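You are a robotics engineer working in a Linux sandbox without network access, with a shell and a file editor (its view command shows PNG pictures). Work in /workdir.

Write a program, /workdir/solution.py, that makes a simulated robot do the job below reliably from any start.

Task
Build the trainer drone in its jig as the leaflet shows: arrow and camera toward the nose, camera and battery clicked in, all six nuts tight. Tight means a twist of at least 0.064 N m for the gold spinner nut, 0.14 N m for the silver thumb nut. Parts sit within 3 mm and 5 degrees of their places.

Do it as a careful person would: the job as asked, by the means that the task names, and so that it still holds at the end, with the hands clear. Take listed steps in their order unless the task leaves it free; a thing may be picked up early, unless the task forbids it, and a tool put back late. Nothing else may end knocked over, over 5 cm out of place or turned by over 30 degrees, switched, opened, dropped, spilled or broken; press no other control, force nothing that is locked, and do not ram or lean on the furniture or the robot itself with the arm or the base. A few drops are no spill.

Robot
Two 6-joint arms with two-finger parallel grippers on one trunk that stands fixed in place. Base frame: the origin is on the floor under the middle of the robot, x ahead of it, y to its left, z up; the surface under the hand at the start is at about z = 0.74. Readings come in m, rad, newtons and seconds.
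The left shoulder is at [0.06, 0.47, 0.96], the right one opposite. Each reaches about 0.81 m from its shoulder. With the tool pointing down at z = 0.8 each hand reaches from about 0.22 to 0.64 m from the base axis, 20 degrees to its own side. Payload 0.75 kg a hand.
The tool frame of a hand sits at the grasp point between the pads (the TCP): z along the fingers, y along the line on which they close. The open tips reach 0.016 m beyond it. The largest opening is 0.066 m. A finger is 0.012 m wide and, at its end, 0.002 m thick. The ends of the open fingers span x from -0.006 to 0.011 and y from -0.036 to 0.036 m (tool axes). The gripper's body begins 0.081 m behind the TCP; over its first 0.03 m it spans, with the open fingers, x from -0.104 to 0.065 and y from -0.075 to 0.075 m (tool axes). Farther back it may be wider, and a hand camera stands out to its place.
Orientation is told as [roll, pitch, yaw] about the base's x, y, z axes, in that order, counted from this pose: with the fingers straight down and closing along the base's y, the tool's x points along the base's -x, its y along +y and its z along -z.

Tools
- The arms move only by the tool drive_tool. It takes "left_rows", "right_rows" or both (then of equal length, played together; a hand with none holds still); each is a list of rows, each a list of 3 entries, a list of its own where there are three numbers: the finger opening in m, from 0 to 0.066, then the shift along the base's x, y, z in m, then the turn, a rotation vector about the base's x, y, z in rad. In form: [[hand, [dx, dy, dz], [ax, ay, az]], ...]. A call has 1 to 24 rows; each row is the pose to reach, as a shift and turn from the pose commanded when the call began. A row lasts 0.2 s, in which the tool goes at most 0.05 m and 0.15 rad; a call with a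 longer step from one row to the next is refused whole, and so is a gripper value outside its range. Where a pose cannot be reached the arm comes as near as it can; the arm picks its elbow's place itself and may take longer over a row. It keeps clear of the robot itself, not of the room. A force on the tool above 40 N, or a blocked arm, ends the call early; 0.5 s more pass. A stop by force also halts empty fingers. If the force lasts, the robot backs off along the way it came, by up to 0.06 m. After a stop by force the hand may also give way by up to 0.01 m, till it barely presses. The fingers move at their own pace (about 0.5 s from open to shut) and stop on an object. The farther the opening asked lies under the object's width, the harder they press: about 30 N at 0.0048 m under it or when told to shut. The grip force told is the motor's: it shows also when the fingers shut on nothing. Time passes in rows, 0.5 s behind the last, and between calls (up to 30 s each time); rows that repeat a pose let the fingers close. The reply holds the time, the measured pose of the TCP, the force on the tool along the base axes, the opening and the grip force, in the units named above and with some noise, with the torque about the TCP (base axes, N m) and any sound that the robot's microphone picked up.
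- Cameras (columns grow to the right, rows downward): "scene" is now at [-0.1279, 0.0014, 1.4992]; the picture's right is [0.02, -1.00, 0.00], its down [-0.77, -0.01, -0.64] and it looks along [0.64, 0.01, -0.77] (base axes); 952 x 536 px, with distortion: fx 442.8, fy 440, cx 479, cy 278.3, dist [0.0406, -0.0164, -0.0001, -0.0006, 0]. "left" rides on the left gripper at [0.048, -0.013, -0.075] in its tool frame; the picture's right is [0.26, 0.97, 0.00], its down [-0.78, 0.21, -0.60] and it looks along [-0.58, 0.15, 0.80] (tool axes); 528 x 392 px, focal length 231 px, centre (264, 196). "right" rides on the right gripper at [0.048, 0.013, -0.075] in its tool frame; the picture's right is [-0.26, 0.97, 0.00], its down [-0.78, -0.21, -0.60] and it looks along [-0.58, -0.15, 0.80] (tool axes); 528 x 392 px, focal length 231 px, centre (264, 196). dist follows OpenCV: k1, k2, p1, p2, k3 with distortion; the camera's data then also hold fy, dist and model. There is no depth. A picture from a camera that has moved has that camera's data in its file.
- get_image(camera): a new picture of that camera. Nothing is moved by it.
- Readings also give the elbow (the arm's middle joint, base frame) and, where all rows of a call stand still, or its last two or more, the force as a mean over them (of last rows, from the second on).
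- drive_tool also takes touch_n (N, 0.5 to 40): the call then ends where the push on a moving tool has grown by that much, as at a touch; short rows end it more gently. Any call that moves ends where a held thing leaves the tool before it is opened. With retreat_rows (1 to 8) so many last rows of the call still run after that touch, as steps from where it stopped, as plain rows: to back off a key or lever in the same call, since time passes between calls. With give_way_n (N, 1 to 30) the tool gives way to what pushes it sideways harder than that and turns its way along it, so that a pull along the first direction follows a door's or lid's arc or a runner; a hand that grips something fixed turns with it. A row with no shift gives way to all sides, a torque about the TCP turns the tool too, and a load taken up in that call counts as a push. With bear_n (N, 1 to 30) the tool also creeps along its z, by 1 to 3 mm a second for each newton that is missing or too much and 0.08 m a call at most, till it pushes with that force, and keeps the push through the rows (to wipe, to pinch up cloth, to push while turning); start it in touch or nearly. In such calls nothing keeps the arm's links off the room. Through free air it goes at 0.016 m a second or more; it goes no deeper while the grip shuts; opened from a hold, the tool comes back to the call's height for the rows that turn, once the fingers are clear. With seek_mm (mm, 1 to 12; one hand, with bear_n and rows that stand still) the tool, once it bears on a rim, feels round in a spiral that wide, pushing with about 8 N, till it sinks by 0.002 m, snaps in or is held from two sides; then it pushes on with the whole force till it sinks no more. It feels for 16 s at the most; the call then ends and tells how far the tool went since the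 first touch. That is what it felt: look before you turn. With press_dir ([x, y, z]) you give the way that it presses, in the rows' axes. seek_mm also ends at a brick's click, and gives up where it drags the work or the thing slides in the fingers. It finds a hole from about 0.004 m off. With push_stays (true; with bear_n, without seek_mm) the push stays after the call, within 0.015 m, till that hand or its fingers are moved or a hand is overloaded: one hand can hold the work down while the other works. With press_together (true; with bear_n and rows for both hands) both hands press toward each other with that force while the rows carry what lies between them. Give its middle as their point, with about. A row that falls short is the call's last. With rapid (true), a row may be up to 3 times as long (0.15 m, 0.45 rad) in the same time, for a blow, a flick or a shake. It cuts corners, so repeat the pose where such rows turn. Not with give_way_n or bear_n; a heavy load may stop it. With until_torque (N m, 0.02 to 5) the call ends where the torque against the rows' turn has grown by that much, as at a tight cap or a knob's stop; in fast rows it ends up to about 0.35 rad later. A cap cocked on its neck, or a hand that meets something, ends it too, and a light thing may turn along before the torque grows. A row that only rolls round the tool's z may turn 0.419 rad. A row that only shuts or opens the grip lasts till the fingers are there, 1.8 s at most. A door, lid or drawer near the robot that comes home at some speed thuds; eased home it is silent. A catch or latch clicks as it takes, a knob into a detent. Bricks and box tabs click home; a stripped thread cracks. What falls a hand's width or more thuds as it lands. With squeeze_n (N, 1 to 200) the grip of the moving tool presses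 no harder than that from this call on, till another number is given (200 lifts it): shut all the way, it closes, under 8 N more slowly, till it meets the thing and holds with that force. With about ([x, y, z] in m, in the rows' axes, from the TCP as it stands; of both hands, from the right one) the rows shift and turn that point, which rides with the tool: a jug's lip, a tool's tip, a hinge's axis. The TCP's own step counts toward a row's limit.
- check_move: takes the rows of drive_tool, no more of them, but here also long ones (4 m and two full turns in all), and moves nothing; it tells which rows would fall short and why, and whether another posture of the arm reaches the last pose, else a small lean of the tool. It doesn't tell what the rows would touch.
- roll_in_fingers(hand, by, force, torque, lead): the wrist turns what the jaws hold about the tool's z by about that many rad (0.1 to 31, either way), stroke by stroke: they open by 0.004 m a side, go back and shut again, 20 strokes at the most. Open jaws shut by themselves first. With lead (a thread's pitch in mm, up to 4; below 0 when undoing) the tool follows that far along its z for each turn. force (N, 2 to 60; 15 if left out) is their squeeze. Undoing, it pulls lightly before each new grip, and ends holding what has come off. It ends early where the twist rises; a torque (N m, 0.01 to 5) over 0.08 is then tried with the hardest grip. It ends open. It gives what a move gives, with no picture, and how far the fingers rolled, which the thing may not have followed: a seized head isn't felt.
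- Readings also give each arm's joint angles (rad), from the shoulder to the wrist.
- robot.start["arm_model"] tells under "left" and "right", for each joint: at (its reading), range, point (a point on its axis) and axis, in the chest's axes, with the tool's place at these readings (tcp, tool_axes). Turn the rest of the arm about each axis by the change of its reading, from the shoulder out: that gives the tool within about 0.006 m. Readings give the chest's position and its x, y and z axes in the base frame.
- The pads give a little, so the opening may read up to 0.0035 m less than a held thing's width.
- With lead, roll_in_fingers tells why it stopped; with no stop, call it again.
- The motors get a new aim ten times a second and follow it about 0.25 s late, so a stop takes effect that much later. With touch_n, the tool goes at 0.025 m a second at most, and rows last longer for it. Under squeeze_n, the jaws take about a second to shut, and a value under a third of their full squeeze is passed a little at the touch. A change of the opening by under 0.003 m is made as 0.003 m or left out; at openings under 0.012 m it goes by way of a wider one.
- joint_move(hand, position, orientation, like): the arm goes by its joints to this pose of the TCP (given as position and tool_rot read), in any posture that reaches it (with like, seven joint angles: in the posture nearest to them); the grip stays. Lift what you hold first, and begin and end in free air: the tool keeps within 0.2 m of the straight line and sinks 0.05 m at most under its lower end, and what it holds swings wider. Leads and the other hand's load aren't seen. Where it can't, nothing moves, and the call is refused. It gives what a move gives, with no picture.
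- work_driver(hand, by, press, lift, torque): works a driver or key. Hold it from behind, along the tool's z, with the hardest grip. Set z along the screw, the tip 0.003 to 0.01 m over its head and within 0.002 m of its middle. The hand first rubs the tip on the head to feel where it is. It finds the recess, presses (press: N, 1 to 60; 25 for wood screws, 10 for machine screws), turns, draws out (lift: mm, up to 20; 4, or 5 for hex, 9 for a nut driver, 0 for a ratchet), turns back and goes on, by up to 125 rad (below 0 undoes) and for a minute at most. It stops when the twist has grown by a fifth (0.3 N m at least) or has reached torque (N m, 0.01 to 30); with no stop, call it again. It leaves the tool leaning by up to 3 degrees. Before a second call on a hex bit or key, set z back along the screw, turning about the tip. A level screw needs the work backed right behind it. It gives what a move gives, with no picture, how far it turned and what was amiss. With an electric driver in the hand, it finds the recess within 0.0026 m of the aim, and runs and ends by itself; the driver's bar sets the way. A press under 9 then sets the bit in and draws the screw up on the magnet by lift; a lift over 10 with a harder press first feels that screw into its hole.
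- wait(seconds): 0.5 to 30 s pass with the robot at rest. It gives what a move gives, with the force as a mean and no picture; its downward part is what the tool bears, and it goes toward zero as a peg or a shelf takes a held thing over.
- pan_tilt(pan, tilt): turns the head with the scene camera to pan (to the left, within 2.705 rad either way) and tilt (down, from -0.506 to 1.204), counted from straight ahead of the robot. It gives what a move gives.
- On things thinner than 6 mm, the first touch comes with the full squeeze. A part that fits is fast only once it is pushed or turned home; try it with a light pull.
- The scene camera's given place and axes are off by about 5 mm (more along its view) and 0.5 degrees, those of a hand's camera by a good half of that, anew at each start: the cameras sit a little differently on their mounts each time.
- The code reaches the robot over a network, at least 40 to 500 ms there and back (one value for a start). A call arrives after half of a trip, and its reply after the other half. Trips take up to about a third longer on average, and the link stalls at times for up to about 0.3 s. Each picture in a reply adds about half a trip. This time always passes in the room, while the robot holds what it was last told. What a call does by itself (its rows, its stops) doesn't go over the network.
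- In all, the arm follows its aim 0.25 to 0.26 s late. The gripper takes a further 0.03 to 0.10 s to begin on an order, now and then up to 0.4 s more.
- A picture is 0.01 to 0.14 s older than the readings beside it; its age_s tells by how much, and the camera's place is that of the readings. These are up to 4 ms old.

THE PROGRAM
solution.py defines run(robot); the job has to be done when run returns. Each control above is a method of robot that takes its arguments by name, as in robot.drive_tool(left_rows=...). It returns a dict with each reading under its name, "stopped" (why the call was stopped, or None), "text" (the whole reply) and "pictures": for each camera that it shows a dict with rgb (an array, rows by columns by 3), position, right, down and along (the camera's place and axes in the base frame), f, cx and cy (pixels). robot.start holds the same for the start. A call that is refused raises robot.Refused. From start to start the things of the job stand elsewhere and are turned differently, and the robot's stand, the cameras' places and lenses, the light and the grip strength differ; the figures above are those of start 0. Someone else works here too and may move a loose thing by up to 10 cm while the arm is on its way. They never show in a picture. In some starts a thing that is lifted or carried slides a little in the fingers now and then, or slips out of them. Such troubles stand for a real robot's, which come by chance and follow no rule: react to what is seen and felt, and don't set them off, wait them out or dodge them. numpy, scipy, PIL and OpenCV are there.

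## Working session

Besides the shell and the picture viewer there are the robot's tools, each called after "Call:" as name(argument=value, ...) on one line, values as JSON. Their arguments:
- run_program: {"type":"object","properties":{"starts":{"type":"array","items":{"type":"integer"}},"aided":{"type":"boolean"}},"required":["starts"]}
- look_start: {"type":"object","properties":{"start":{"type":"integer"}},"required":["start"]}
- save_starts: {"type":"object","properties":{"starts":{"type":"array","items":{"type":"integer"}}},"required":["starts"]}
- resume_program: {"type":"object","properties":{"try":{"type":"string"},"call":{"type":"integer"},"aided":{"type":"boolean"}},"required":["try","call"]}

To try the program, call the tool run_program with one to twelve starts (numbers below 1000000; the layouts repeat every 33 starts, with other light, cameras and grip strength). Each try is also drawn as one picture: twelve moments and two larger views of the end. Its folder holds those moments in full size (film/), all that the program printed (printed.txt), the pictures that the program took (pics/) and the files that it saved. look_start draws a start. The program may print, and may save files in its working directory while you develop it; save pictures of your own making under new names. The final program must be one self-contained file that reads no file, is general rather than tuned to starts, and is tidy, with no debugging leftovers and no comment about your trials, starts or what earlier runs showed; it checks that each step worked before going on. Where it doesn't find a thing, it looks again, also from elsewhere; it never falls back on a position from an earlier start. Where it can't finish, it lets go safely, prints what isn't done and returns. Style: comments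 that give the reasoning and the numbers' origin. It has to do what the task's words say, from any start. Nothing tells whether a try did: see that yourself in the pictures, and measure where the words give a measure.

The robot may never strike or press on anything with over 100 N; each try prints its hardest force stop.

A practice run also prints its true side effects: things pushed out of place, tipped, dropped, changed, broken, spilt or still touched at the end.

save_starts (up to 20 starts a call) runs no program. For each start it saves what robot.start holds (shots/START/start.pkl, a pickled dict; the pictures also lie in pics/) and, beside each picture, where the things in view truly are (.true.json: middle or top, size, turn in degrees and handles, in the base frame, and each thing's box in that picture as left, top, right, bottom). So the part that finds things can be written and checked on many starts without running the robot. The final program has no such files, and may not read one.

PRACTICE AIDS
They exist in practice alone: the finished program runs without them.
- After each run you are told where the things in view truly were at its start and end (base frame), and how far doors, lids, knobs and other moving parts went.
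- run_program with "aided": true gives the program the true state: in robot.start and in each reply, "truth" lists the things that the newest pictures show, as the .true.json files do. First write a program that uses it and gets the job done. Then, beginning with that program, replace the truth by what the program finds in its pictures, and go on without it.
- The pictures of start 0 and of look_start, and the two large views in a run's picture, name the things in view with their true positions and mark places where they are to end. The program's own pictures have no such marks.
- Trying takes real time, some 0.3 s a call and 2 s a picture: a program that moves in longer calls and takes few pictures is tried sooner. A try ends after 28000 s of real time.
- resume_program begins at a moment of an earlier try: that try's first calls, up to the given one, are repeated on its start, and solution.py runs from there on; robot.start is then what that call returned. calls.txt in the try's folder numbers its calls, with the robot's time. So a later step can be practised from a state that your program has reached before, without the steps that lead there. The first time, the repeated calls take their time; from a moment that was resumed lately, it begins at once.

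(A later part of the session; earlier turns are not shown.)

```bash
cd /workdir/dev; cat build.py screw.py x3.py x6.py dlog.py
```

```text
from work import *
#--


class Search:
    """Where a hole may yet be, given that the pictures place it to a millimetre and that it was not under past tries."""

    def __init__(self):
        steps = np.arange(-16, 17) * 0.25 * MM
        self.places = np.stack(np.meshgrid(steps, steps), -1)
        self.odds = (1 + (norm(self.places) / (1.5 * MM)) ** 2) ** -2.5

    def aim(self):
        # The hand lands within about 0.7 mm of its aim.
        return np.r_[self.places.reshape(-1, 2)[cv2.GaussianBlur(self.odds, (0, 0), 3).argmax()], 0]

    def rule_out(self, aim, end):
        """A blocked tip slides from about its aim to where it ends, and the hole was not on that way."""
        for place, share in ((aim, 0.55), ((aim + end) / 2, 0.45), (end, 0.55)):
            self.odds = self.odds * (1 - share * np.exp(-(norm(self.places - place[:2]) / MM) ** 4))


class Builder(Worker):
    def host(self, kind, seat):
        if kind.host:
            return next(part for part in self.things if part.kind is kind.host)
        return min((part for part in self.built if part.kind in (RED_ARM, GREY_ARM)), key=lambda part: norm(part.middle - seat[:3, 3]))

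    def seat_on_host(self, kind, seat):
        """A seat of the leaflet, moved along with the part that locates it."""
        host = self.host(kind, seat)
        drawn = [T for other, place in seats_in(self.jig) if other is host.kind for T in alike(other, place)] or [self.jig]
        return host.T @ inv(min(drawn, key=lambda T: abs(T - host.T).sum())) @ seat

    def drone(self):
        return Shape([solid for part in self.fixtures[:1] + self.built
                      for solid in moved(part.kind.shape.solids, inv(self.jig) @ part.T)])

    def locate(self, shot, host, site, error):
        """How the drone, and above all one part of it, appears shifted round a site from the hand's present posture."""
        T, match, length = fit([shot], self.drone(), error @ self.jig, [], [1.5 * MM, 1.5 * MM, MM] + [0.003] * 3, (5, 3, 2), 400,
                               prior=self.jig, pivot=apply(inv(self.jig), site))
        error = T @ inv(self.jig)
        others = [(part.kind.shape, error @ part.T) for part in self.fixtures[:1] + self.built if part is not host]
        H, match2, length2 = fit([shot], host.kind.shape, error @ host.T, others, [0.4 * MM] * 2 + [0.1 * MM, 0.001, 0.001, 0.004], (2, 2))
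        log('sight', show(pose(error[:3, :3], apply(error, site) - site)), match, length, 'host', show(inv(error @ host.T) @ H), match2, length2)  #D
        load = shot.hand.load  #D
        note('sight', shot, ([(load.kind.shape, shot.tool @ load.T)] if load else []) + [(host.kind.shape, H)], others + [(shot.fingers, shot.tool)])  #D
        return H @ inv(host.T)

    def sight(self, hand, host, error):
        """Looks at the load and at the part that takes it."""
        shot, load = hand.look(), hand.load
        self.weigh_up(hand, shot)
        shot.covered = shot.covered | cv2.dilate(shot.mask([(load.kind.shape, shot.tool @ load.T)]), np.ones((5, 5), np.uint8))
        return self.locate(shot, host, apply(shot.tool @ load.T, load.kind.marks.mean(0)), error)

    def engage(self, hand, seat, depth):
        """Brings the load onto its pins or between its walls, and down by depth. Returns the seat as the hand sees it."""
        load, search, error = hand.load, Search(), np.eye(4)
        kind, host = load.kind, self.host(load.kind, seat)

        def tool(height, aside=0):
            return shifted(error @ seat, height * UP + aside) @ inv(load.T)

        def offset():
            return apply(hand.T @ load.T, kind.mates) - apply(error @ seat, kind.mates)

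        self.travel(hand, tool(kind.entry + 0.015))
        error = self.sight(hand, host, error)
        hand.go(tool(kind.entry + 0.004), 0.05)
        error = self.sight(hand, host, error)
        for attempt in range(30):
            aside = search.aim()
            above = tool(kind.entry + 0.004, aside)
            hand.follow(np.vstack([hand.line(above, 0.04), hand.line(tool(kind.entry - depth, aside), 0.03, above)]), free=False)
            log('peck', attempt, aside[:2] * 1e3, offset().ravel().round(4) * 1e3)  #D
            if offset()[:, 2].max() < kind.inside or attempt % 4 == 3:
                error = self.sight(hand, host, error)
                log('seen', offset().ravel().round(4) * 1e3)  #D
                if offset()[:, 2].max() < kind.inside:
                    return error @ seat
            search.rule_out(aside, offset().mean(0))
        raise Trouble(f'the {kind.name} does not go in')

    def insert(self, hand, seat):
        load = hand.load
        kind = load.kind
        seen = self.engage(hand, seat, min(kind.entry + 0.003, 0.009))
        mark(self, 'engaged')  #D
        if kind in (CAMERA, BATTERY):
            for newtons in (8, 14, 20, 26, 32):
                if hand.press(newtons):
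                    break
            self.weigh_up(hand, hand.look())
        elif kind.entry > 0.006:
            hand.go(shifted(seen, -0.003 * UP) @ inv(load.T), 0.04, free=False)
            log('down', show(inv(seen) @ hand.T @ load.T))  #D
        self.let_go(hand)
        self.check(hand, Part(kind, seat), seat)

    def check(self, hand, part, seat):
        kind = part.kind
        hand.go(shifted(hand.T, HOVER * UP), 0.06)
        hand.opening = WIDEST
        shots = self.overlook(hand, part.middle, max(0.15, 2.2 * kind.shape.radius))
        drone = self.drone()
        for shot in shots:
            T = fit([shot], drone, self.jig, [part.body], [2 * MM] * 3 + [0.005] * 3, (5, 3, 2), 400, pivot=apply(inv(self.jig), part.middle))[0]
            shot.T = self.jig @ inv(T) @ shot.T
        others = [(drone, self.jig)]
        free, better, _ = max((fit(shots, kind.shape, shifted(seat, lift * UP), others, [3 * MM] * 3 + [0.06] * 3, (8, 5, 3, 2))
                               for lift in (0, kind.entry)), key=lambda x: x[1])
        part.T, match, _ = fit(shots, kind.shape, seat, others, [0.7 * MM, 0.7 * MM, 0.1 * MM, 0.001, 0.001, 0.03], (4, 3, 2), pivot=kind.mates.mean(0))
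        log('PLACED', kind.name, show(inv(seat) @ part.T), match, 'free', show(inv(seat) @ free), better)  #D
        for shot in shots: note('check ' + kind.name, shot, [part.body], others)  #D
        if better > match + 0.03 and norm(apply(free, kind.mates) - apply(part.T, kind.mates)).max() > 2.5 * MM:
            self.loose.append(Part(kind, free))
            raise Trouble(f'the {kind.name} does not sit down')
        self.built.append(part)

    def let_go(self, hand):
        hand.send([hand.width + 0.012] * 3)
        hand.load = None

    def set_down(self, hand, goal):
        load = hand.load
        self.travel(hand, shifted(goal, 0.025 * UP) @ inv(load.T))
        self.weigh_up(hand, hand.look())
        hand.go(shifted(goal, -0.003 * UP) @ inv(load.T), 0.04, free=False)
        log('set down', show(inv(goal) @ hand.T @ load.T))  #D
        self.let_go(hand)
        self.loose.append(Part(load.kind, goal))
        hand.go(shifted(hand.T, HOVER * UP), 0.06)

    def carry(self, kind, seat):
        """Takes a part of a kind one carry further. Returns whether it is then in its seat."""
        if not any(part.kind is kind for part in self.loose):
            self.search(kind)
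        part = min((part for part in self.loose if part.kind is kind), key=lambda part: norm(part.middle - seat[:3, 3]))
        move = next_move(self.hands, part, alike(kind, seat), self.room(part), self.jig)
        hand = move.hand or self.nearest(part.middle)
        self.inspect(hand, part)
        move = next_move(self.hands, part, alike(kind, seat), self.room(part), self.jig)
        log('move', kind.name, move.hand.side, move.cost, move.final, show(move.goal), 'hold', grips_of(kind).centre[move.grip] * 1e3)  #D
        if move.hand is not hand:
            self.inspect(move.hand, part)
        self.take(move.hand, part, move.grip)
        self.move = move  #D
        mark(self, 'held')  #D
        (self.insert if move.final else self.set_down)(move.hand, move.goal)
        return move.final

    def build(self):
        for kind, seat in seats_in(self.jig)[len(self.built):]:
            mark(self, 'step')  #D
            seat = self.seat_on_host(kind, seat)
            for attempt in range(8):
                try:
                    if self.carry(kind, seat):
                        break
                except Trouble as trouble:
                    log('TROUBLE', trouble)  #D
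                    if any(hand.load for hand in self.hands): raise  #D
from build import *
#--
PITCH = 0.8 * MM
# For each kind of nut: how high above its seat the fingertips stay (mm), and its width.
NUTS = {THUMB_NUT: (7.0, 19.6 * MM), SPINNER: (3.0, 13.8 * MM)}
# Headings are tried in steps of 4 degrees. A stroke of 32 such steps just fits in one call.
HEADING_STEP, LONGEST = math.radians(4), 32


def best_stroke(hands, room, kind, seat):
    """The hand, its first pose and the angle for a long clockwise sweep round a nut, at one lean and with ease."""
    low, width = NUTS[kind]
    best = -np.inf, None, None, 0
    for hand in hands:
        headings = bearing(hand, seat[:3, 3]) - HEADING_STEP * np.arange(-67, 68)
        turns = np.array([pose(rot_z(heading), seat[:3, 3]) for heading in headings])
        for lean in np.radians(np.arange(-44, 61, 4)):
            R, drop = tool_turn(0, lean), 3 * math.cos(lean) + 5 * abs(math.sin(lean))
            tools = turns @ pose(R, (low + drop) * MM * UP - R @ PAD)
            q, cost = hand.joints_for(tools), strain(hand, tools)
            ok = cost < 0.8
            for opening in (width, width + 7 * MM):
                ok[ok] = room.headroom(hand_at(tools[ok], opening), 1) > -MM
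            steps, run = abs(np.diff(q, axis=0)), 0
            for i in range(1, len(tools)):
                run = min(run + 1, LONGEST) if ok[i] and ok[i - 1] and steps[i - 1].max() < 0.25 else 0
                # The less the shoulder has to move, the truer the stroke.
                worth = math.log(run) - 0.3 * cost[i - run:i + 1].max() - 15 * steps[i - run:i, 1].mean() if run else -np.inf
                if worth > best[0]:
                    best = worth, hand, tools[i - run], run * HEADING_STEP
    return best[1:]


class Runner:
    """Turns a nut clockwise, stroke by stroke. The squeeze sets the torque at which the fingers slip."""

    def __init__(self, builder, nut, seat):
        self.builder, self.nut, self.seat, self.error = builder, nut, seat, np.eye(4)
        self.hand, first, self.sweep = best_stroke(builder.hands, builder.room(nut), nut.kind, seat)
        log('stroke', self.hand.side, math.degrees(self.sweep), 'lean', math.degrees(math.acos(-first[2, 2])))  #D
        self.width = NUTS[nut.kind][1]
        # Rows of 8 degrees, and three shorter ones at each end.
        count = np.arange(round(self.sweep / (2 * HEADING_STEP)) + 3)
        shares = np.cumsum(np.r_[0, np.minimum(4, 1 + np.minimum(count, count[::-1]))])
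        self.shares = shares / shares[-1]
        self.tools = np.array([turned(first, rot_z(-self.sweep * share), seat[:3, 3]) for share in self.shares])

    @property
    def height(self):
        return self.nut.T[2, 3] - self.seat[2, 3]

    def miss(self, k):
        return apply(self.hand.T, PAD) - apply(self.error @ self.tools[k], PAD)

    def approach(self):
        hand = self.hand
        hand.send([self.width + 0.011] * 2)
        self.builder.travel(hand, shifted(self.tools[0], 0.025 * UP))
        self.look()
        hand.opening = self.width + 0.008
        hand.go(self.error @ self.tools[0], 0.04, free=False)

    def look(self):
        """Measures where the drone is for this hand, and how high the nut stands."""
        builder, nut, shot = self.builder, self.nut, self.hand.look()
        self.error = builder.locate(shot, builder.host(nut.kind, self.seat), nut.middle, self.error)
        others = [(part.kind.shape, self.error @ part.T) for part in builder.fixtures[:1] + builder.built if part is not nut]
        T, match, _ = fit([shot], nut.kind.shape, self.error @ nut.T, others, [0.3 * MM, 0.3 * MM, 2 * MM, 0.003, 0.003, 0.001], (5, 3, 2))
        note('nut', shot, [(nut.kind.shape, T)], others)  #D
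        before = self.height  #D
        nut.T = shifted(self.seat, (inv(self.error @ self.seat) @ T)[2, 3] * UP)
        log('nut', before * 1e3, '->', self.height * 1e3, show(inv(self.error @ self.seat) @ T), match, truth('nut', self.seat), truth('battery plate', self.seat))  #D
        if match < 0.35:
            raise Trouble(f'the {nut.kind.name} is not on its thread')

    def stroke(self, squeeze, **options):
        hand, tools = self.hand, self.error @ self.tools
        if norm(self.miss(0)) > 2.5 * MM:
            log('  again', self.miss(0) * 1e3)  #D
            hand.go(shifted(tools[0], 0.008 * UP), 0.05)
            hand.go(tools[0], 0.04, free=False)
        if norm(self.miss(0)) > 4.5 * MM:
            raise Trouble('the fingers do not get round the nut')
        start = self.miss(0)  #D
        # The hand bears down a little while it grips, so as not to lift the drone, and comes back in an arch.
        ahead = hand.leads(hand.joints_for(pose(None, -1.5 * MM * UP) @ tools))
        stopped = hand.send([0.0, ahead[0], *ahead, ahead[-1]], squeeze_n=squeeze, **options)
        gripped = abs(hand.width - self.width) < 3 * MM
        end, width, reply = self.miss(-1), hand.width, hand.reply  #D
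        if stopped or not gripped:
            hand.send([self.width + 0.011] * 2)
            raise Trouble('the fingers lost the nut')
        arch = np.array([shifted(T, 4 * MM * UP * math.sin(math.pi * share) ** 0.5) for T, share in zip(tools, self.shares)])
        path = hand.joints_for(arch[::-1])
        back = hand.leads(path)
        if hand.send([back[0], self.width + 0.008, *back[1:], back[-1], back[-1]]):
            raise Trouble('the hand was stopped')
        hand.learn_aim(path[-1])
        self.nut.T = shifted(self.nut.T, -min(max(self.height, 0), 0.9 * PITCH * self.sweep / (2 * math.pi)) * UP)
        log('  stroke', squeeze, (start * 1e3).round(1), (end * 1e3).round(1), width * 1e3, reply[hand.side + '_grip_force'], 'tz', float(np.array(reply[hand.side + '_ft_torque']) @ tools[-1][:3, 2]))  #D

    def turn(self, turns, squeeze):
        for _ in range(math.ceil(turns * 2 * math.pi / self.sweep)):
            self.stroke(squeeze)

    def leave(self):
        self.hand.go(shifted(self.hand.T, 0.04 * UP))
from build import *
import dlog,traceback,contextlib,time,os
np.set_printoptions(precision=4,suppress=True,linewidth=200)
def run(robot,resume=None,stop=None,then=None):
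    dlog.S.on=True;dlog.S.stop=stop;robot=dlog.Proxy(robot)
    with contextlib.redirect_stdout(open('out.txt','w')):
        try:
            if resume: b=dlog.restore('/workdir/runs/'+resume,robot);b.__dict__.setdefault('last_seen',{});[h.__dict__.setdefault('doubt',2.) for h in b.hands]
            else:
                b=Builder(robot);b.set_up();b.survey()
                log('missing',[k.name for k in KIT if b.missing(k)])
            (then or Builder.build)(b)
        except dlog.Done: pass
        except Exception: print(traceback.format_exc())
from screw import *
from x5 import put,drop,fetch
import dlog
def down(b,nut,seat,leave):
    r=Runner(b,nut,seat);r.approach()
    for k in range(10):
        if r.height<leave+.2*MM: break
        r.turn(min(r.height-leave,1.6*MM)/PITCH,10);r.look()
    r.leave();return r
def first(b):
    S=seats_in(b.jig);nut=drop(b,b.move.hand,S[9][1])
    down(b,nut,S[9][1],.0012);mark(b,'rear')
    nut=fetch(b,THUMB_NUT,S[10][1]);mark(b,'front on')
    down(b,nut,S[10][1],.0006);mark(b,'front')
def spiral(hand,goal,r=.002,n=16):
    a=np.arange(1,n+1)/n
    return hand.joints_for(np.array([shifted(goal,r*min(1,2*(1-s))*np.array([math.cos(4*math.pi*s),math.sin(4*math.pi*s),0])) for s in a]))
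def trials(b,name='nut',offs=((0,0),(1.5,0),(0,1.5),(-1.5,0),(0,-1.5),(2.5,0),(0,2.5),(-2.5,0),(0,-2.5),(3.5,0),(0,3.5))):
    hand=b.move.hand;seat=b.move.goal;load=hand.load;kind=load.kind;host=b.host(kind,seat);error=np.eye(4)
    tool=lambda h,a=0:shifted(error@seat,h*UP+a)@inv(load.T)
    def rep(tag):
        hand.look();log(tag,((apply(hand.T@load.T,kind.mates)-apply(error@seat,kind.mates)).ravel()*1e3).round(1),hand.width*1e3,truth(name,seat))
    b.travel(hand,tool(kind.entry+.015));error=b.sight(hand,host,error);hand.go(tool(kind.entry+.004),.05);error=b.sight(hand,host,error)
    for o in offs:
        a=np.r_[o,0]*MM;above=tool(kind.entry+.004,a)
        hand.go(above,.04);rep(f'above {o}')
        hand.follow(hand.line(tool(kind.entry-.009,a),.03),free=False);rep('  peck')
        hand.follow(spiral(hand,tool(kind.entry-.011)),free=False);rep('  wiggle')
        hand.go(tool(kind.entry+.006),.03,free=False)

def torque(b):
    S=seats_in(b.jig);nut=put(b,b.move.hand,b.move.goal);mark(b,'front on')
    down(b,nut,S[10][1],.0006);mark(b,'front')
    def strokes(nut,seat,squeezes):
        r=Runner(b,nut,seat);r.approach()
        for sq in squeezes:
            r.stroke(sq);r.look()
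        r.leave()
    strokes(b.built[-2],S[9][1],[6]*5);mark(b,'rear snug')
    strokes(nut,S[10][1],[6]*6+[10]*3+[15]*3);mark(b,'front 15')
    strokes(nut,S[10][1],[20]*3+[25]*3+[200]*4);mark(b,'front 30')
"""development only: logging, overlay pictures, checkpoints"""
import numpy as np,pickle,sys,time,math
class S: calls=0;n=0;on=False;truth={};clock=0;pics=True;stop=None
def show(T):
    from geo import turn_of
    return '['+' '.join(f'{x*1e3:.1f}' for x in T[:3,3])+' | '+' '.join(f'{math.degrees(x):.1f}' for x in turn_of(T))+']'
def log(*a):
    if S.on: print(f'{S.calls:4d}',*[f'{x:.2f}' if isinstance(x,float) else np.round(x,3) if isinstance(x,np.ndarray) else x for x in a],flush=True)
def note(tag,view,bodies,others=[]):
    if not(S.on and S.pics): return
    S.n+=1;import copy
    v=dict(rgb=view.rgb,white=view.white,T=view.T,f=view.f,centre=view.centre,size=view.size)
    import os;os.makedirs('notes',exist_ok=True)
    from parts import KIT,JIG,RACK,PEG_BOARD,LEAFLET
    names={id(k.shape):k.name for k in list(KIT)+[JIG,RACK,PEG_BOARD,LEAFLET]}
    enc=lambda L:[(names.get(id(s)) or s.solids,T) for s,T in L]
    pickle.dump((v,enc(bodies),enc(others)),open(f'notes/{S.calls:04d}_{S.n:04d}_{tag.replace(" ","-")}.pkl','wb'))
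class P(pickle.Pickler):
    def persistent_id(s,o):
        if type(o).__name__=='Kind': return ('kind',o.name)
        if type(o).__name__=='Proxy': return ('robot',0)
class U(pickle.Unpickler):
    def persistent_load(s,p):
        from parts import KIT,JIG,RACK,PEG_BOARD,LEAFLET
        return s.robot if p[0]=='robot' else {k.name:k for k in list(KIT)+[JIG,RACK,PEG_BOARD,LEAFLET]}[p[1]]
class Done(BaseException): pass
def mark(b,tag):
    if not S.on: return
    import os;os.makedirs('marks',exist_ok=True)
    P(open(f'marks/{S.calls}.pkl','wb')).dump(b);log('MARK',tag,f'clock {S.clock:.0f} cpu {time.process_time():.0f}')
    if S.stop and S.stop(b,tag): raise Done
def restore(path,robot):
    u=U(open(path,'rb'));u.robot=robot;S.calls=int(path.split('/')[-1][:-4]);return u.load()
class Proxy:
    def __init__(s,r): s.r=r;s.start=r.start;s.Refused=r.Refused;s.f=open('replies.txt','w')
    def __getattr__(s,name):
        def call(**k):
            S.calls+=1
            try: o=getattr(s.r,name)(**k)
            except s.r.Refused as e: log('REFUSED',name,e);raise
            S.clock=o.get('clock',S.clock)
            if o.get('truth'): S.truth=o['truth']
            if name!='get_image': s.f.write(f'--- {S.calls} {name} { {a:b for a,b in k.items() if "rows" not in a} }\n{o["text"]}\n');s.f.flush()
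            if o.get('stopped'): log('STOP',name,o['stopped'])
            for l in o['text'].split('\n'):
                if 'heard' in l: log('SOUND',l)
            return o
        return call
def truth(name,seat,near=.06):
    t=sorted([t for t in S.truth if name in t['name']],key=lambda t:math.dist(t['centre'][:2],seat[:2,3]))
    return t and math.dist(t[0]['centre'][:2],seat[:2,3])<near and (t[0]['foot_top_z'],t[0]['yaw'],t[0]['tilt']) or ''
```

```bash
cd /workdir/dev; cat x7.py; cat x5.py | head -100
```

```text
from screw import *
from x5 import put,drop,fetch
import dlog
def tilt(hand): 
    t=truth('prop',hand.T,.07);return t and (round(t[0][0]+t[0][1],3)/2,t[1],t[2])
def held(hand,kind,T0):
    shot=hand.look();note('held',shot.bare(hand.mount),[(kind.shape,T0)],[(shot.fingers,np.eye(4))]);t=tilt(hand)
    return f'| w {hand.width*1e3:.1f} '+(f'z {t[0]*1e3-740:.0f} yaw {t[1]:.0f} tilt {t[2]}' if t else '')
def hub(lean,e,z0,phi):
    def poses(s):
      l=math.radians(lean)
      for k in range(3):
        for f in (1,-1):
          t=rot_z(k*2*math.pi/3+s*math.radians(phi))[:,1]*s;Z=t*math.sin(l)-UP*math.cos(l);E=t*math.cos(l)+UP*math.sin(l);R=np.column_stack([f*E,np.cross(Z,f*E),Z])
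          yield pose(R,(UP*z0+(e-5)*E)*MM-R@(np.array([3.2,0,16])*MM))
    return f'hub {lean} {e} {z0} {phi}',poses,.018
def blade(r,roll,deep):
    def poses(s):
      for k in range(3):
        for f in (0,math.pi):
          R=rot_z(k*2*math.pi/3)@rot_x(math.radians(roll)*s)@DOWN@rot_z(f);yield pose(R,rot_z(k*2*math.pi/3)@np.array([r,1.5*s,4.3])*MM-R@np.array([3,0,16-deep])*MM)
    return f'blade {r} {roll} {deep}',poses,.028
def grab(b,hand,part,way,squeeze):
    name,poses,opening=way;kind=part.kind;s=1 if kind is BLUE_PROP else -1;b.inspect(hand,part)
    z=min((0,.006,.02),key=lambda z:abs(z-part.foot));part.T=slid(part.T,kind,type('V',(),dict(eye=(hand.T@hand.mount)[:3,3])),z-part.foot);first=part.T;room=b.room(part)
    H=min(poses(s),key=lambda H:float(strain(hand,(part.T@H)[None])[0])+(1-unit(H[:3,:3]@(hand.mount[:3,3]-PAD))[2])+float(crowding(room,(shifted(part.T,.006*UP)@H)[None],np.array([.012]))[0]>2)+.2*(apply(inv(H),(0,0,0))[0]<0))
    hand.opening=opening+.006;b.travel(hand,shifted(part.T@H,.025*UP))
    for h in (.007,0):
        shot=hand.look();part.T,m,_=fit([shot],kind.shape,part.T,b.around(part),[1.5*MM,1.5*MM,.05*MM,.003,.003,.03],(5,3,2),prior=first)
        hand.opening=opening;hand.go(shifted(part.T@H,h*UP),.04,free=h>0)
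    if (inv(part.T@H)@hand.T)[2,3]<-.002: hand.go(part.T@H,.03,free=False)
    out=[f'{name} sq {squeeze} z {z*1e3:.0f} miss',show(inv(part.T@H)@hand.T).split('|')[0],held(hand,kind,inv(hand.T)@part.T)]
    hand.send([squeeze]*4,squeeze_n=200);T=inv(hand.T)@part.T;out.append(held(hand,kind,T));b.loose.remove(part);hand.load=Part(kind,T)
    hand.go(shifted(hand.T,.03*UP),.06,free=False);out.append(held(hand,kind,T));return out
spots=[(.31,.0),(.31,.4),(.45,.52),(.32,.56)]
def sweep(b,V):
    hand=b.hands[0];b.rest(b.hands[1:]);P=[p for p in b.loose if p.kind in(BLUE_PROP,WHITE_PROP)];P.sort(key=lambda p:p.middle[0]+p.middle[1]*.1)
    part=None;P=[p for p in P if p.middle[0]>.4 and p.middle[1]<.4]
    for way,squeeze in V:
        if part is None:
            if not P: break
            part=P.pop(0);spot=pose(None,(*spots.pop(0),TABLE))
        kind=part.kind
        try:
            out=grab(b,hand,part,way,squeeze)
            if hand.width>squeeze+.0015:
                L=hand.load.T;goal=min((spot@pose(rot_z(a)) for a in np.arange(0,6.28,.2)),key=lambda G:strain(hand,(G@inv(L))[None])[0]+.1*gap(G@inv(L),hand.T)[1])
                b.travel(hand,shifted(goal,.02*UP)@inv(L));hand.take(b.robot.wait(seconds=6));out.append(held(hand,kind,L));hand.go(shifted(goal,.002*UP)@inv(L),.04,free=False)
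            else: hand.go(shifted(hand.T,-.025*UP),free=False)
        except Trouble as t: out.append(str(t))
        log('TEST',*out);b.let_go(hand);at=apply(hand.T,PAD);hand.go(shifted(hand.T,.06*UP));hand.opening=WIDEST
        if part in b.loose: b.loose.remove(part)
        shots=b.overlook(hand,at*(1,1,0)+TABLE*UP,.25);n=len(b.loose);b.take_stock([kind],shots,shots,at[:2],.12);part=b.loose[-1] if len(b.loose)>n else None
def props(b):
    sweep(b,[(hub(0,1.5,2.5,-5),10),(hub(0,1.5,2.5,-5),10),(hub(0,1.5,2.5,-5),200),(hub(0,3,2.5,-5),10),(hub(0,3,2.5,-5),200),(hub(-20,1,2.5,-5),10),(hub(-20,1,2.5,-5),200),(hub(10,1.5,2.5,-5),200),(hub(0,1.5,1,-15),200),(hub(0,5,2.5,-5),200),
      (blade(49,5,5),10),(blade(49,5,5),200),(blade(40,8,5),10),(blade(40,8,5),200),(blade(29,12,5),10),(blade(29,12,5),200)])
def leaned(r,roll,lean):
    def poses(s):
      l=math.radians(lean)
      for k in range(3):
        for f in (0,math.pi):
          R=rot_z(k*2*math.pi/3)@rot_x(math.radians(roll)*s)@rot_y(l)@DOWN@rot_z(f);z=-1.5+3*math.cos(l)+5*abs(math.sin(l));yield pose(R,rot_z(k*2*math.pi/3)@np.array([r,1.0*s,z])*MM-R@PAD)
    return f'leaned {r} {roll} {lean}',poses,.028
def props(b):
    global FRESH
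    sweep(b,[(leaned(46,0,0),200)]);sweep(b,[(leaned(46,0,35),200),(leaned(46,0,0),200),(leaned(46,0,-35),200),(leaned(46,0,35),200),(leaned(46,6,-45),200),(leaned(42,0,0),200),(leaned(52,0,0),200),(leaned(52,0,-35),200),(leaned(46,-8,0),200),(leaned(38,0,0),200)])
def leaned(r,roll,lean,deep=0):
    def poses(s):
      l=math.radians(lean)
      for k in range(3):
        for f in (0,math.pi):
          R=rot_z(k*2*math.pi/3)@rot_x(math.radians(roll)*s)@rot_y(l)@DOWN@rot_z(f);z=-deep+3*math.cos(l)+5*abs(math.sin(l));yield pose(R,rot_z(k*2*math.pi/3)@np.array([r,1.0*s,z])*MM-R@PAD)
    return f'leaned {r} {roll} {lean} {deep}',poses,.028
def props(b):
    sweep(b,[(leaned(29,15,0,4),200)]);sweep(b,[(leaned(45,12,35,4),200),(leaned(45,11,0),200),(leaned(45,11,35),200),(leaned(45,11,20),200),(leaned(45,11,45),200),(leaned(45,11,-35),200),(leaned(45,18,0,-1),200),(leaned(38,12,0),200),(leaned(38,12,30),200),(leaned(45,11,35),12)])
    sweep(b,[(leaned(45,11,0),200)]);sweep(b,[(leaned(29,15,35,4),200)])
def props(b):
    sweep(b,[(leaned(29,15,35,4),.015),(leaned(29,10,35,1.5),.015),(leaned(29,6,35,1.5),.015),(leaned(31,10,20,1.5),.015),(leaned(27,10,45,1.5),.015),(leaned(31,10,0,1.5),.015),(leaned(36,8,0,1.5),.0145),(leaned(36,8,10,1.5),.0145),(leaned(40,8,0,1.5),.014),(leaned(40,8,10,1.5),.014),(leaned(36,8,-30,1.5),.0145),(leaned(29,14,35,1.5),.015),(leaned(33,10,35,3),.015)])
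def props(b):
    V=[(-35,.5,2.5,-5),(-35,.5,2,-5),(-35,2,2,-5),(-35,-1,1,-5),(-35,.5,2,-20),(-35,2,2,-20),(-35,-1,1,-20),(-35,.5,2,-30),(-35,-2,0,-30),(-35,.5,2,10),(-20,1,2,-20),(-20,2.5,2,-20),(-20,-.5,1.5,-20),(-42,.5,2,-15),(-10,2,2,-15)]
    sweep(b,[(hub(*v),.006) for v in V])
from screw import *
import dlog
def T(name,seat):
    t=[t for t in dlog.S.truth if name in t['name'] and norm(np.array(t['centre'][:2])-seat[:2,3])<.06]
    return t and (t[0]['foot_top_z'],t[0]['yaw'],t[0]['tilt'])
class Job:
    def __init__(s,b,nut,seat):
        s.b,s.nut,s.seat=b,nut,seat
        s.hand,tools=longest_stroke(b.hands,b.room(nut),nut.kind,seat)
        s.sweep=math.radians(4*(len(tools)-1));log('stroke',s.hand.side,math.degrees(s.sweep),math.degrees(math.acos(-tools[0][2,2])))
        s.tools=tools[np.unique(np.r_[np.arange(0,len(tools),2),len(tools)-1])];s.error=np.eye(4)
        s.open=NUTS[nut.kind][1]+.007;s.hand.opening=s.open+.004
        b.travel(s.hand,shifted(s.tools[0],(s.height+.02)*UP));s.look()
        s.hand.follow(s.hand.line(s.hand.tool_at(s.path()[0]),.05),free=False)
    @property
    def height(s): return s.nut.T[2,3]-s.seat[2,3]
    def path(s): return s.hand.joints_for(s.error@pose(None,s.height*UP)@s.tools)
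    def look(s):
        b,nut=s.b,s.nut;shot=s.hand.look()
        s.error=b.locate(shot,b.host(nut.kind,s.seat),nut.middle,s.error)
        others=[(p.kind.shape,s.error@p.T) for p in b.fixtures[:1]+b.built if p is not nut]
        N,m,l=fit([shot],nut.kind.shape,s.error@nut.T,others,[.3*MM,.3*MM,2*MM,.003,.003,.001],(5,3,2))
        note('nut',shot,[(nut.kind.shape,N)],others)
        h0=s.height;nut.T=shifted(s.seat,(inv(s.error@s.seat)@N)[2,3]*UP)
        log('nut',h0*1e3,'->',s.height*1e3,show(inv(s.error@s.seat)@N),m,l,T('nut',s.seat),T('battery plate',s.seat))
    def stroke(s,squeeze,**o):
        hand=s.hand;q=s.path();ahead,back=hand.leads(q)[0],hand.leads(q[::-1])[0]
        st=hand.send([0.0]+ahead+[ahead[-1],s.open]+back+[back[-1],hand.idle(q[0])],squeeze_n=squeeze,**o)
        s.nut.T=shifted(s.nut.T,-min(max(s.height,0),PITCH*s.sweep/2/math.pi*.85)*UP)
        log('  stroke',squeeze,apply(hand.T,PAD)*1e3-apply(hand.tool_at(q[0]),PAD)*1e3,hand.width*1e3,f'clock {dlog.S.clock:.0f}')
        return st
    def down(s,leave,squeeze=10):
        for k in range(12):
            s.look()
            if s.height<leave+.2*MM: break
            for i in range(math.ceil(min(s.height-leave,1.6*MM)/PITCH*2*math.pi/s.sweep)): s.stroke(squeeze)
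    def leave(s):
        s.hand.go(shifted(s.hand.T,.04*UP))
def put(b,hand,seat):
    load=hand.load;seen=b.engage(hand,seat,.009);hand.go(shifted(seen,.002*UP)@inv(load.T),.04,free=False);log("down",show(inv(seen)@hand.T@load.T))
    return drop(b,hand,seat)
def drop(b,hand,seat):
    kind=hand.load.kind;b.let_go(hand);hand.go(shifted(hand.T,.04*UP));nut=Part(kind,shifted(seat,.0055*UP));b.built.append(nut);return nut
def fetch(b,kind,seat):
    while True:
        part=min((p for p in b.loose if p.kind is kind),key=lambda p:norm(p.middle-seat[:3,3]))
        move=next_move(b.hands,part,alike(kind,seat),b.room(part),b.jig);b.inspect(move.hand,part)
        move=next_move(b.hands,part,alike(kind,seat),b.room(part),b.jig);log('move',kind.name,move.hand.side,move.cost,move.final)
        b.take(move.hand,part,move.grip);b.move=move;mark(b,'held')
        if move.final: return put(b,move.hand,move.goal)
        b.set_down(move.hand,move.goal)
def first(b):
    S=seats_in(b.jig);nut=drop(b,b.move.hand,S[9][1])
    j=Job(b,nut,S[9][1]);j.down(.0012);j.leave();mark(b,'rear')
    nut=fetch(b,THUMB_NUT,S[10][1]);mark(b,'front on')
    j=Job(b,nut,S[10][1]);j.down(.0006);j.leave();mark(b,'front')
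def creep(b):
    S=seats_in(b.jig);nut=drop(b,b.move.hand,S[9][1])
    hand,tools=longest_stroke(b.hands,b.room(nut),nut.kind,S[9][1]);tools=pose(None,.06*UP)@tools
    b.travel(hand,tools[6]);q=hand.q;fr=hand.lag(q,np.zeros(6))-hand.lag(q,np.ones(6));log('fr',fr*1e3,'sag',hand.lag(q,np.zeros(6))*1e3,hand.trim*1e3)
    def watch(tag,aim):
        t0=dlog.S.clock;hand.send([aim]);log(tag,f'{dlog.S.clock-t0:.1f}',((hand.q-q)*1e3).round(1))
        for w in (.5,.5,1,2,4,8):
            hand.take(b.robot.wait(seconds=w));log('   ',f'{dlog.S.clock-t0:.1f}',((hand.q-q)*1e3).round(1))
    watch('idle',hand.idle(q));watch('+.8',hand.idle(q)+.8*fr);watch('-.4',hand.idle(q)-.4*fr);watch('+3',hand.idle(q)+3*fr);watch('-3',hand.idle(q)-3*fr)
    Q=hand.joints_for(tools[::2])
    def rep(tag,goal): log(tag,((hand.q-goal)*1e3).round(1),((apply(hand.T,PAD)-apply(hand.tool_at(goal),PAD))*1e3).round(1))
    hand.follow(hand.line(hand.tool_at(Q[0])));rep('start',Q[0])
    for k in (0,1,2,0,1,2):
        for path in (Q,Q[::-1]):
            a,way=hand.leads(path);hand.send(a+[a[-1]]*k+[hand.idle(path[-1])]);rep(f'rep{k} {way[1]}',path[-1])
def data(b):
    import pickle
    S=seats_in(b.jig);nut=drop(b,b.move.hand,S[9][1]);D=[];rng=np.random.default_rng(1);hand=b.move.hand;hand.trim[:]=0
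    def mv(tag,path,rep,idle):
        q0=hand.q;a,way=hand.leads(np.vstack([q0,path]));a=a+[a[-1]]*rep+[hand.idle(path[-1])]*idle;hand.send(a);r=hand.reply
        D.append(dict(tag=tag,q0=q0,goal=path[-1],way=way,aim=a[-1],q=hand.q,rep=rep,idle=idle,w=np.r_[r[hand.side+'_wrist_force'],r[hand.side+'_ft_torque']],off=hand.offsets,side=hand.side,e=apply(hand.T,PAD)-apply(hand.tool_at(path[-1]),PAD)))
    for d,lean in ((.69,.7),(.65,.62),(.6,.5),(.5,.3),(.38,0)):
        R=tool_turn(.5,lean);G=pose(R,SHOULDER['right']*(1,1,0)+(d*math.cos(.3),d*math.sin(.3),.83)-R@PAD)
        b.travel(hand,shifted(G,.02*UP));hand.trim[:]=0
        for k in range(5):
            for rep,idle in ((2,1),(1,0),(2,0)):
                g=shifted(G,np.r_[rng.normal(size=2)*.001,0])
                mv(('up',d),hand.line(shifted(g,.015*UP),.04),rep,idle);mv(('down',d),hand.line(g,.04),rep,idle)
    hand,tools=longest_stroke(b.hands,b.room(nut),nut.kind,S[9][1]);tools=pose(None,.06*UP)@tools;Q=hand.joints_for(tools[::2]);b.travel(hand,tools[0]);hand.trim[:]=0
    for k in range(5):
        for rep,idle in ((2,1),(1,0),(2,0)):
            mv(('fwd',0),Q[1:],rep,idle);mv(('back',0),Q[-2::-1],rep,idle)
    pickle.dump(D,open('D.pkl','wb'))
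def taus(b):
    hand=b.hands[0];q=park(hand);q[4]=1.2
    for j in range(6):
        out=[]
        for s in (1,-1,1,-1):
            g=q.copy();g[j]+=s*(.2 if j not in(0,1,2) else .15);T=forward(hand.side,g-hand.offsets)
            if s==1 and not out:
                g0=q.copy();g0[j]-=(g-q)[j];hand.send([g0]*4)
            r=b.robot.drive_tool(left_rows=[[.066,(T[:3,3]-hand.aim[:3,3]).tolist(),turn_of(T[:3,:3]@hand.aim[:3,:3].T).tolist()]],rapid=True);hand.aim=T
            t0=r['clock'];hand.take(r);a=hand.q[j];hand.take(b.robot.wait(seconds=.5));out.append(s*(hand.q[j]-a)*1e3)
        log(j,np.array(out))
```

```bash
cd /workdir; grep TEST runs/032_start0/out.txt | cut -c1-260; echo; grep TEST runs/026_start0/out.txt | grep hub | cut -c1-260; cat tmp/nv.py; cat tmp/t30.py
```

```text
 660 TEST hub -35 0.5 2.5 -5 sq 0.006 z 20 miss [0.1 -0.4 -0.5  | w 17.6 z 24 yaw -1 tilt 9 | w 12.3 z 24 yaw -2 tilt 9 | w 12.0 z 52 yaw -2 tilt 9 | w 12.0 z 22 yaw -8 tilt 9
 681 TEST hub -35 0.5 2 -5 sq 0.006 z 0 miss [-1.3 0.5 -0.5  | w 17.9 z 4 yaw -8 tilt 0 | w 5.6 z 4 yaw -8 tilt 0 | w 5.6 z 4 yaw -8 tilt 0
 707 TEST hub -35 2 2 -5 sq 0.006 z 0 miss [2.7 -0.8 -1.6  | w 18.2 z 4 yaw -8 tilt 5 | w 11.8 z 4 yaw -9 tilt 0 | w 11.8 z 28 yaw -9 tilt 1 | w 11.8 z 22 yaw -6 tilt 1
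 732 TEST hub -35 -1 1 -5 sq 0.006 z 0 miss [-2.0 1.5 -2.5  | w 17.9 z 4 yaw -7 tilt 4 | w 12.0 z 4 yaw -7 tilt 1 | w 12.0 z 31 yaw -7 tilt 0 | w 12.0 z 23 yaw -6 tilt 1
 759 TEST hub -35 0.5 2 -20 sq 0.006 z 0 miss [2.5 -1.3 -2.4  | w 17.9 z 3 yaw -9 tilt 8 | w 10.4 z 2 yaw -14 tilt 6 | w 10.4 z 30 yaw -15 tilt 6 | w 10.4 z 23 yaw -14 tilt 6
 781 TEST hub -35 2 2 -20 sq 0.006 z 0 miss [-2.7 2.4 -5.0  | w 17.9 z 4 yaw -13 tilt 3 | w 6.4 z 4 yaw -13 tilt 0 | w 5.9 z 4 yaw -14 tilt 0
 806 TEST hub -35 -1 1 -20 sq 0.006 z 0 miss [-1.2 0.4 -1.3  | w 17.9 z 3 yaw -16 tilt 4 | w 10.9 z 4 yaw -16 tilt 5 | w 10.9 z 32 yaw -16 tilt 5 | w 10.9 z 24 yaw -19 tilt 4
 832 TEST hub -35 0.5 2 -30 sq 0.006 z 0 miss [-2.5 1.3 -3.2  | w 17.9 z 3 yaw -21 tilt 6 | w 10.6 z 3 yaw -22 tilt 4 | w 10.6 z 32 yaw -22 tilt 4 | w 10.6 z 24 yaw -20 tilt 4
 858 TEST hub -35 -2 0 -30 sq 0.006 z 0 miss [-4.4 -2.3 -4.0  | w 18.2 z 4 yaw -21 tilt 8 | w 10.4 z 4 yaw -20 tilt 6 | w 10.4 z 32 yaw -19 tilt 6 | w 10.4 z 24 yaw -21 tilt 6
 880 TEST hub -35 0.5 2 10 sq 0.006 z 0 miss [-9.4 -4.6 -8.0  | w 17.4 z 4 yaw -21 tilt 0 | w 5.0 z 4 yaw -21 tilt 0 | w 5.0 z 4 yaw -21 tilt 0
 906 TEST hub -20 1 2 -20 sq 0.006 z 0 miss [1.5 -0.4 -3.2  | w 17.9 z 3 yaw -21 tilt 7 | w 10.4 z 3 yaw -29 tilt 3 | w 10.4 z 33 yaw -29 tilt 3 | w 10.4 z 23 yaw -25 tilt 3
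 928 TEST hub -20 2.5 2 -20 sq 0.006 z 0 miss [1.3 -1.8 -4.0  | w 17.9 z 2 yaw -26 tilt 4 | w 7.0 z 3 yaw -28 tilt 4 | w 5.9 z 4 yaw -28 tilt 0
 952 TEST hub -20 -0.5 1.5 -20 sq 0.006 z 0 miss [0.5 -0.2 -0.8  | w 18.2 z 4 yaw -28 tilt 0 | w 10.9 z 4 yaw -33 tilt 1 | w 10.9 z 31 yaw -33 tilt 1 | w 10.9 z 22 yaw -33 tilt 2
 977 TEST hub -42 0.5 2 -15 sq 0.006 z 0 miss [-1.9 -0.5 -0.9  | w 17.6 z 4 yaw -34 tilt 0 | w 10.4 z 4 yaw -42 tilt 1 | w 10.4 z 34 yaw -42 tilt 1 | w 10.4 z 24 yaw -20 tilt 1
1002 TEST hub -10 2 2 -15 sq 0.006 z 0 miss [-1.9 -0.7 -3.9  | w 17.9 z 4 yaw -19 tilt 3 | w 10.6 z 4 yaw -28 tilt 3 | w 10.6 z 32 yaw -28 tilt 2 | w 10.6 z 22 yaw -25 tilt 2

"""nv.py run cols size(auto crop px or scale) patterns... -> tmp/m.png"""
import sys;sys.path.insert(0,'/workdir/dev')
from dbg import *;from parts import *
K={k.name:k.shape for k in list(KIT)+[JIG,RACK,PEG_BOARD,LEAFLET]}
def loadnote(f):
    d,B,O=pickle.load(open(f,'rb'));v=View.__new__(View);v.__dict__.update(d);v.covered=np.zeros(v.rgb.shape[:2],np.uint8)
    dec=lambda L:[(K[s] if isinstance(s,str) else Shape(s),T) for s,T in L]
    return v,dec(B),dec(O)
if __name__=='__main__':
    run=glob.glob(f'/workdir/runs/{sys.argv[1]}*')[0];sc=float(sys.argv[3]);ims=[]
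    for pat in sys.argv[4:]:
        if '-' in pat and pat.replace('-','').isdigit():
            a,b=map(int,pat.split('-'));F=[f for f in sorted(glob.glob(run+'/notes/*')) if a<=int(f.split('/')[-1][:4])<=b]
        else: F=sorted(glob.glob(f'{run}/notes/*{pat}*'))
        for f in F:
            v,B,O=loadnote(f);n=f.split('/')[-1][:-4];crop=None
            if sc>20 and B:
                uv=v.pixels(apply(B[0][1],np.vstack([B[0][0].a,B[0][0].b])));c=np.r_[np.maximum(uv.min(0)-30,0),np.minimum(uv.max(0)+30,v.size)].astype(int)
                if min(c[2]-c[0],c[3]-c[1])>10: crop=c
            ims.append(draw(v,B,sc,crop,O,n[:4]+n[9:]))
    mont(ims,'/workdir/tmp/m.png',int(sys.argv[2]));print(len(ims))
import sys;sys.path.insert(0,'dev')
from plan import *
import pickle,time
np.set_printoptions(precision=3,suppress=True,linewidth=200)
KINDS={k.name:k for k in list(KIT)+[JIG,RACK,PEG_BOARD,LEAFLET]}
class Rb: start=pickle.load(open('shots/0/start.pkl','rb'))
hands=[Hand(Rb,s) for s in SHOULDER]
t=time.time();print(len(HAND),[len(grips_of(k).T) for k in KIT],time.time()-t)
def desc(m,p):
    G=grips_of(p.kind);o=f'{m.hand.side[0]}{m.cost:.1f}('
    for T in(p.T,m.goal): R=(T@G.T[m.grip])[:3,:3];o+=f'{math.degrees(math.asin(-R[2,0])):.0f} '
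    return o[:-1]+')'
for run in sys.argv[1:]:
    W=[Part(KINDS[n],T) for n,T in pickle.load(open(run+'/world.pkl','rb'))];jig=W[0].T;loose=[p for p in W if p.kind in KIT];t=time.time();out=[]
    bare=lambda P:((P[...,0]>jig[0,3]-.22)&(abs(P[...,1]-jig[1,3])<.6)).all(-1)
    for kind,seat in seats_in(jig):
        p=min((p for p in loose if p.kind is kind),key=lambda p:norm(p.middle-seat[:3,3]));loose.remove(p);room=Room([x.body for x in W if x is not p]);o=kind.name[:5]+':';p.T=shifted(p.T,UP*max(0,-p.foot))
        for k in range(4):
            m=next_move(hands,p,alike(kind,shifted(seat,UP*(.007 if kind.fold==0 else .004 if kind.fold==3 else 0))),room,jig)
            if not np.isfinite(m.cost): o+='FAIL';break
            o+=desc(m,p);p.T=m.goal
            if m.final: break
        else: o+='LOOP'
        p.T=seat;out.append(o if k>1 or 'FAIL' in o or m.cost>3 or 'pro' in kind.name else o[:5]+str(k))
    print(run,jig[:2,3],round(time.time()-t),' '.join(out))
```

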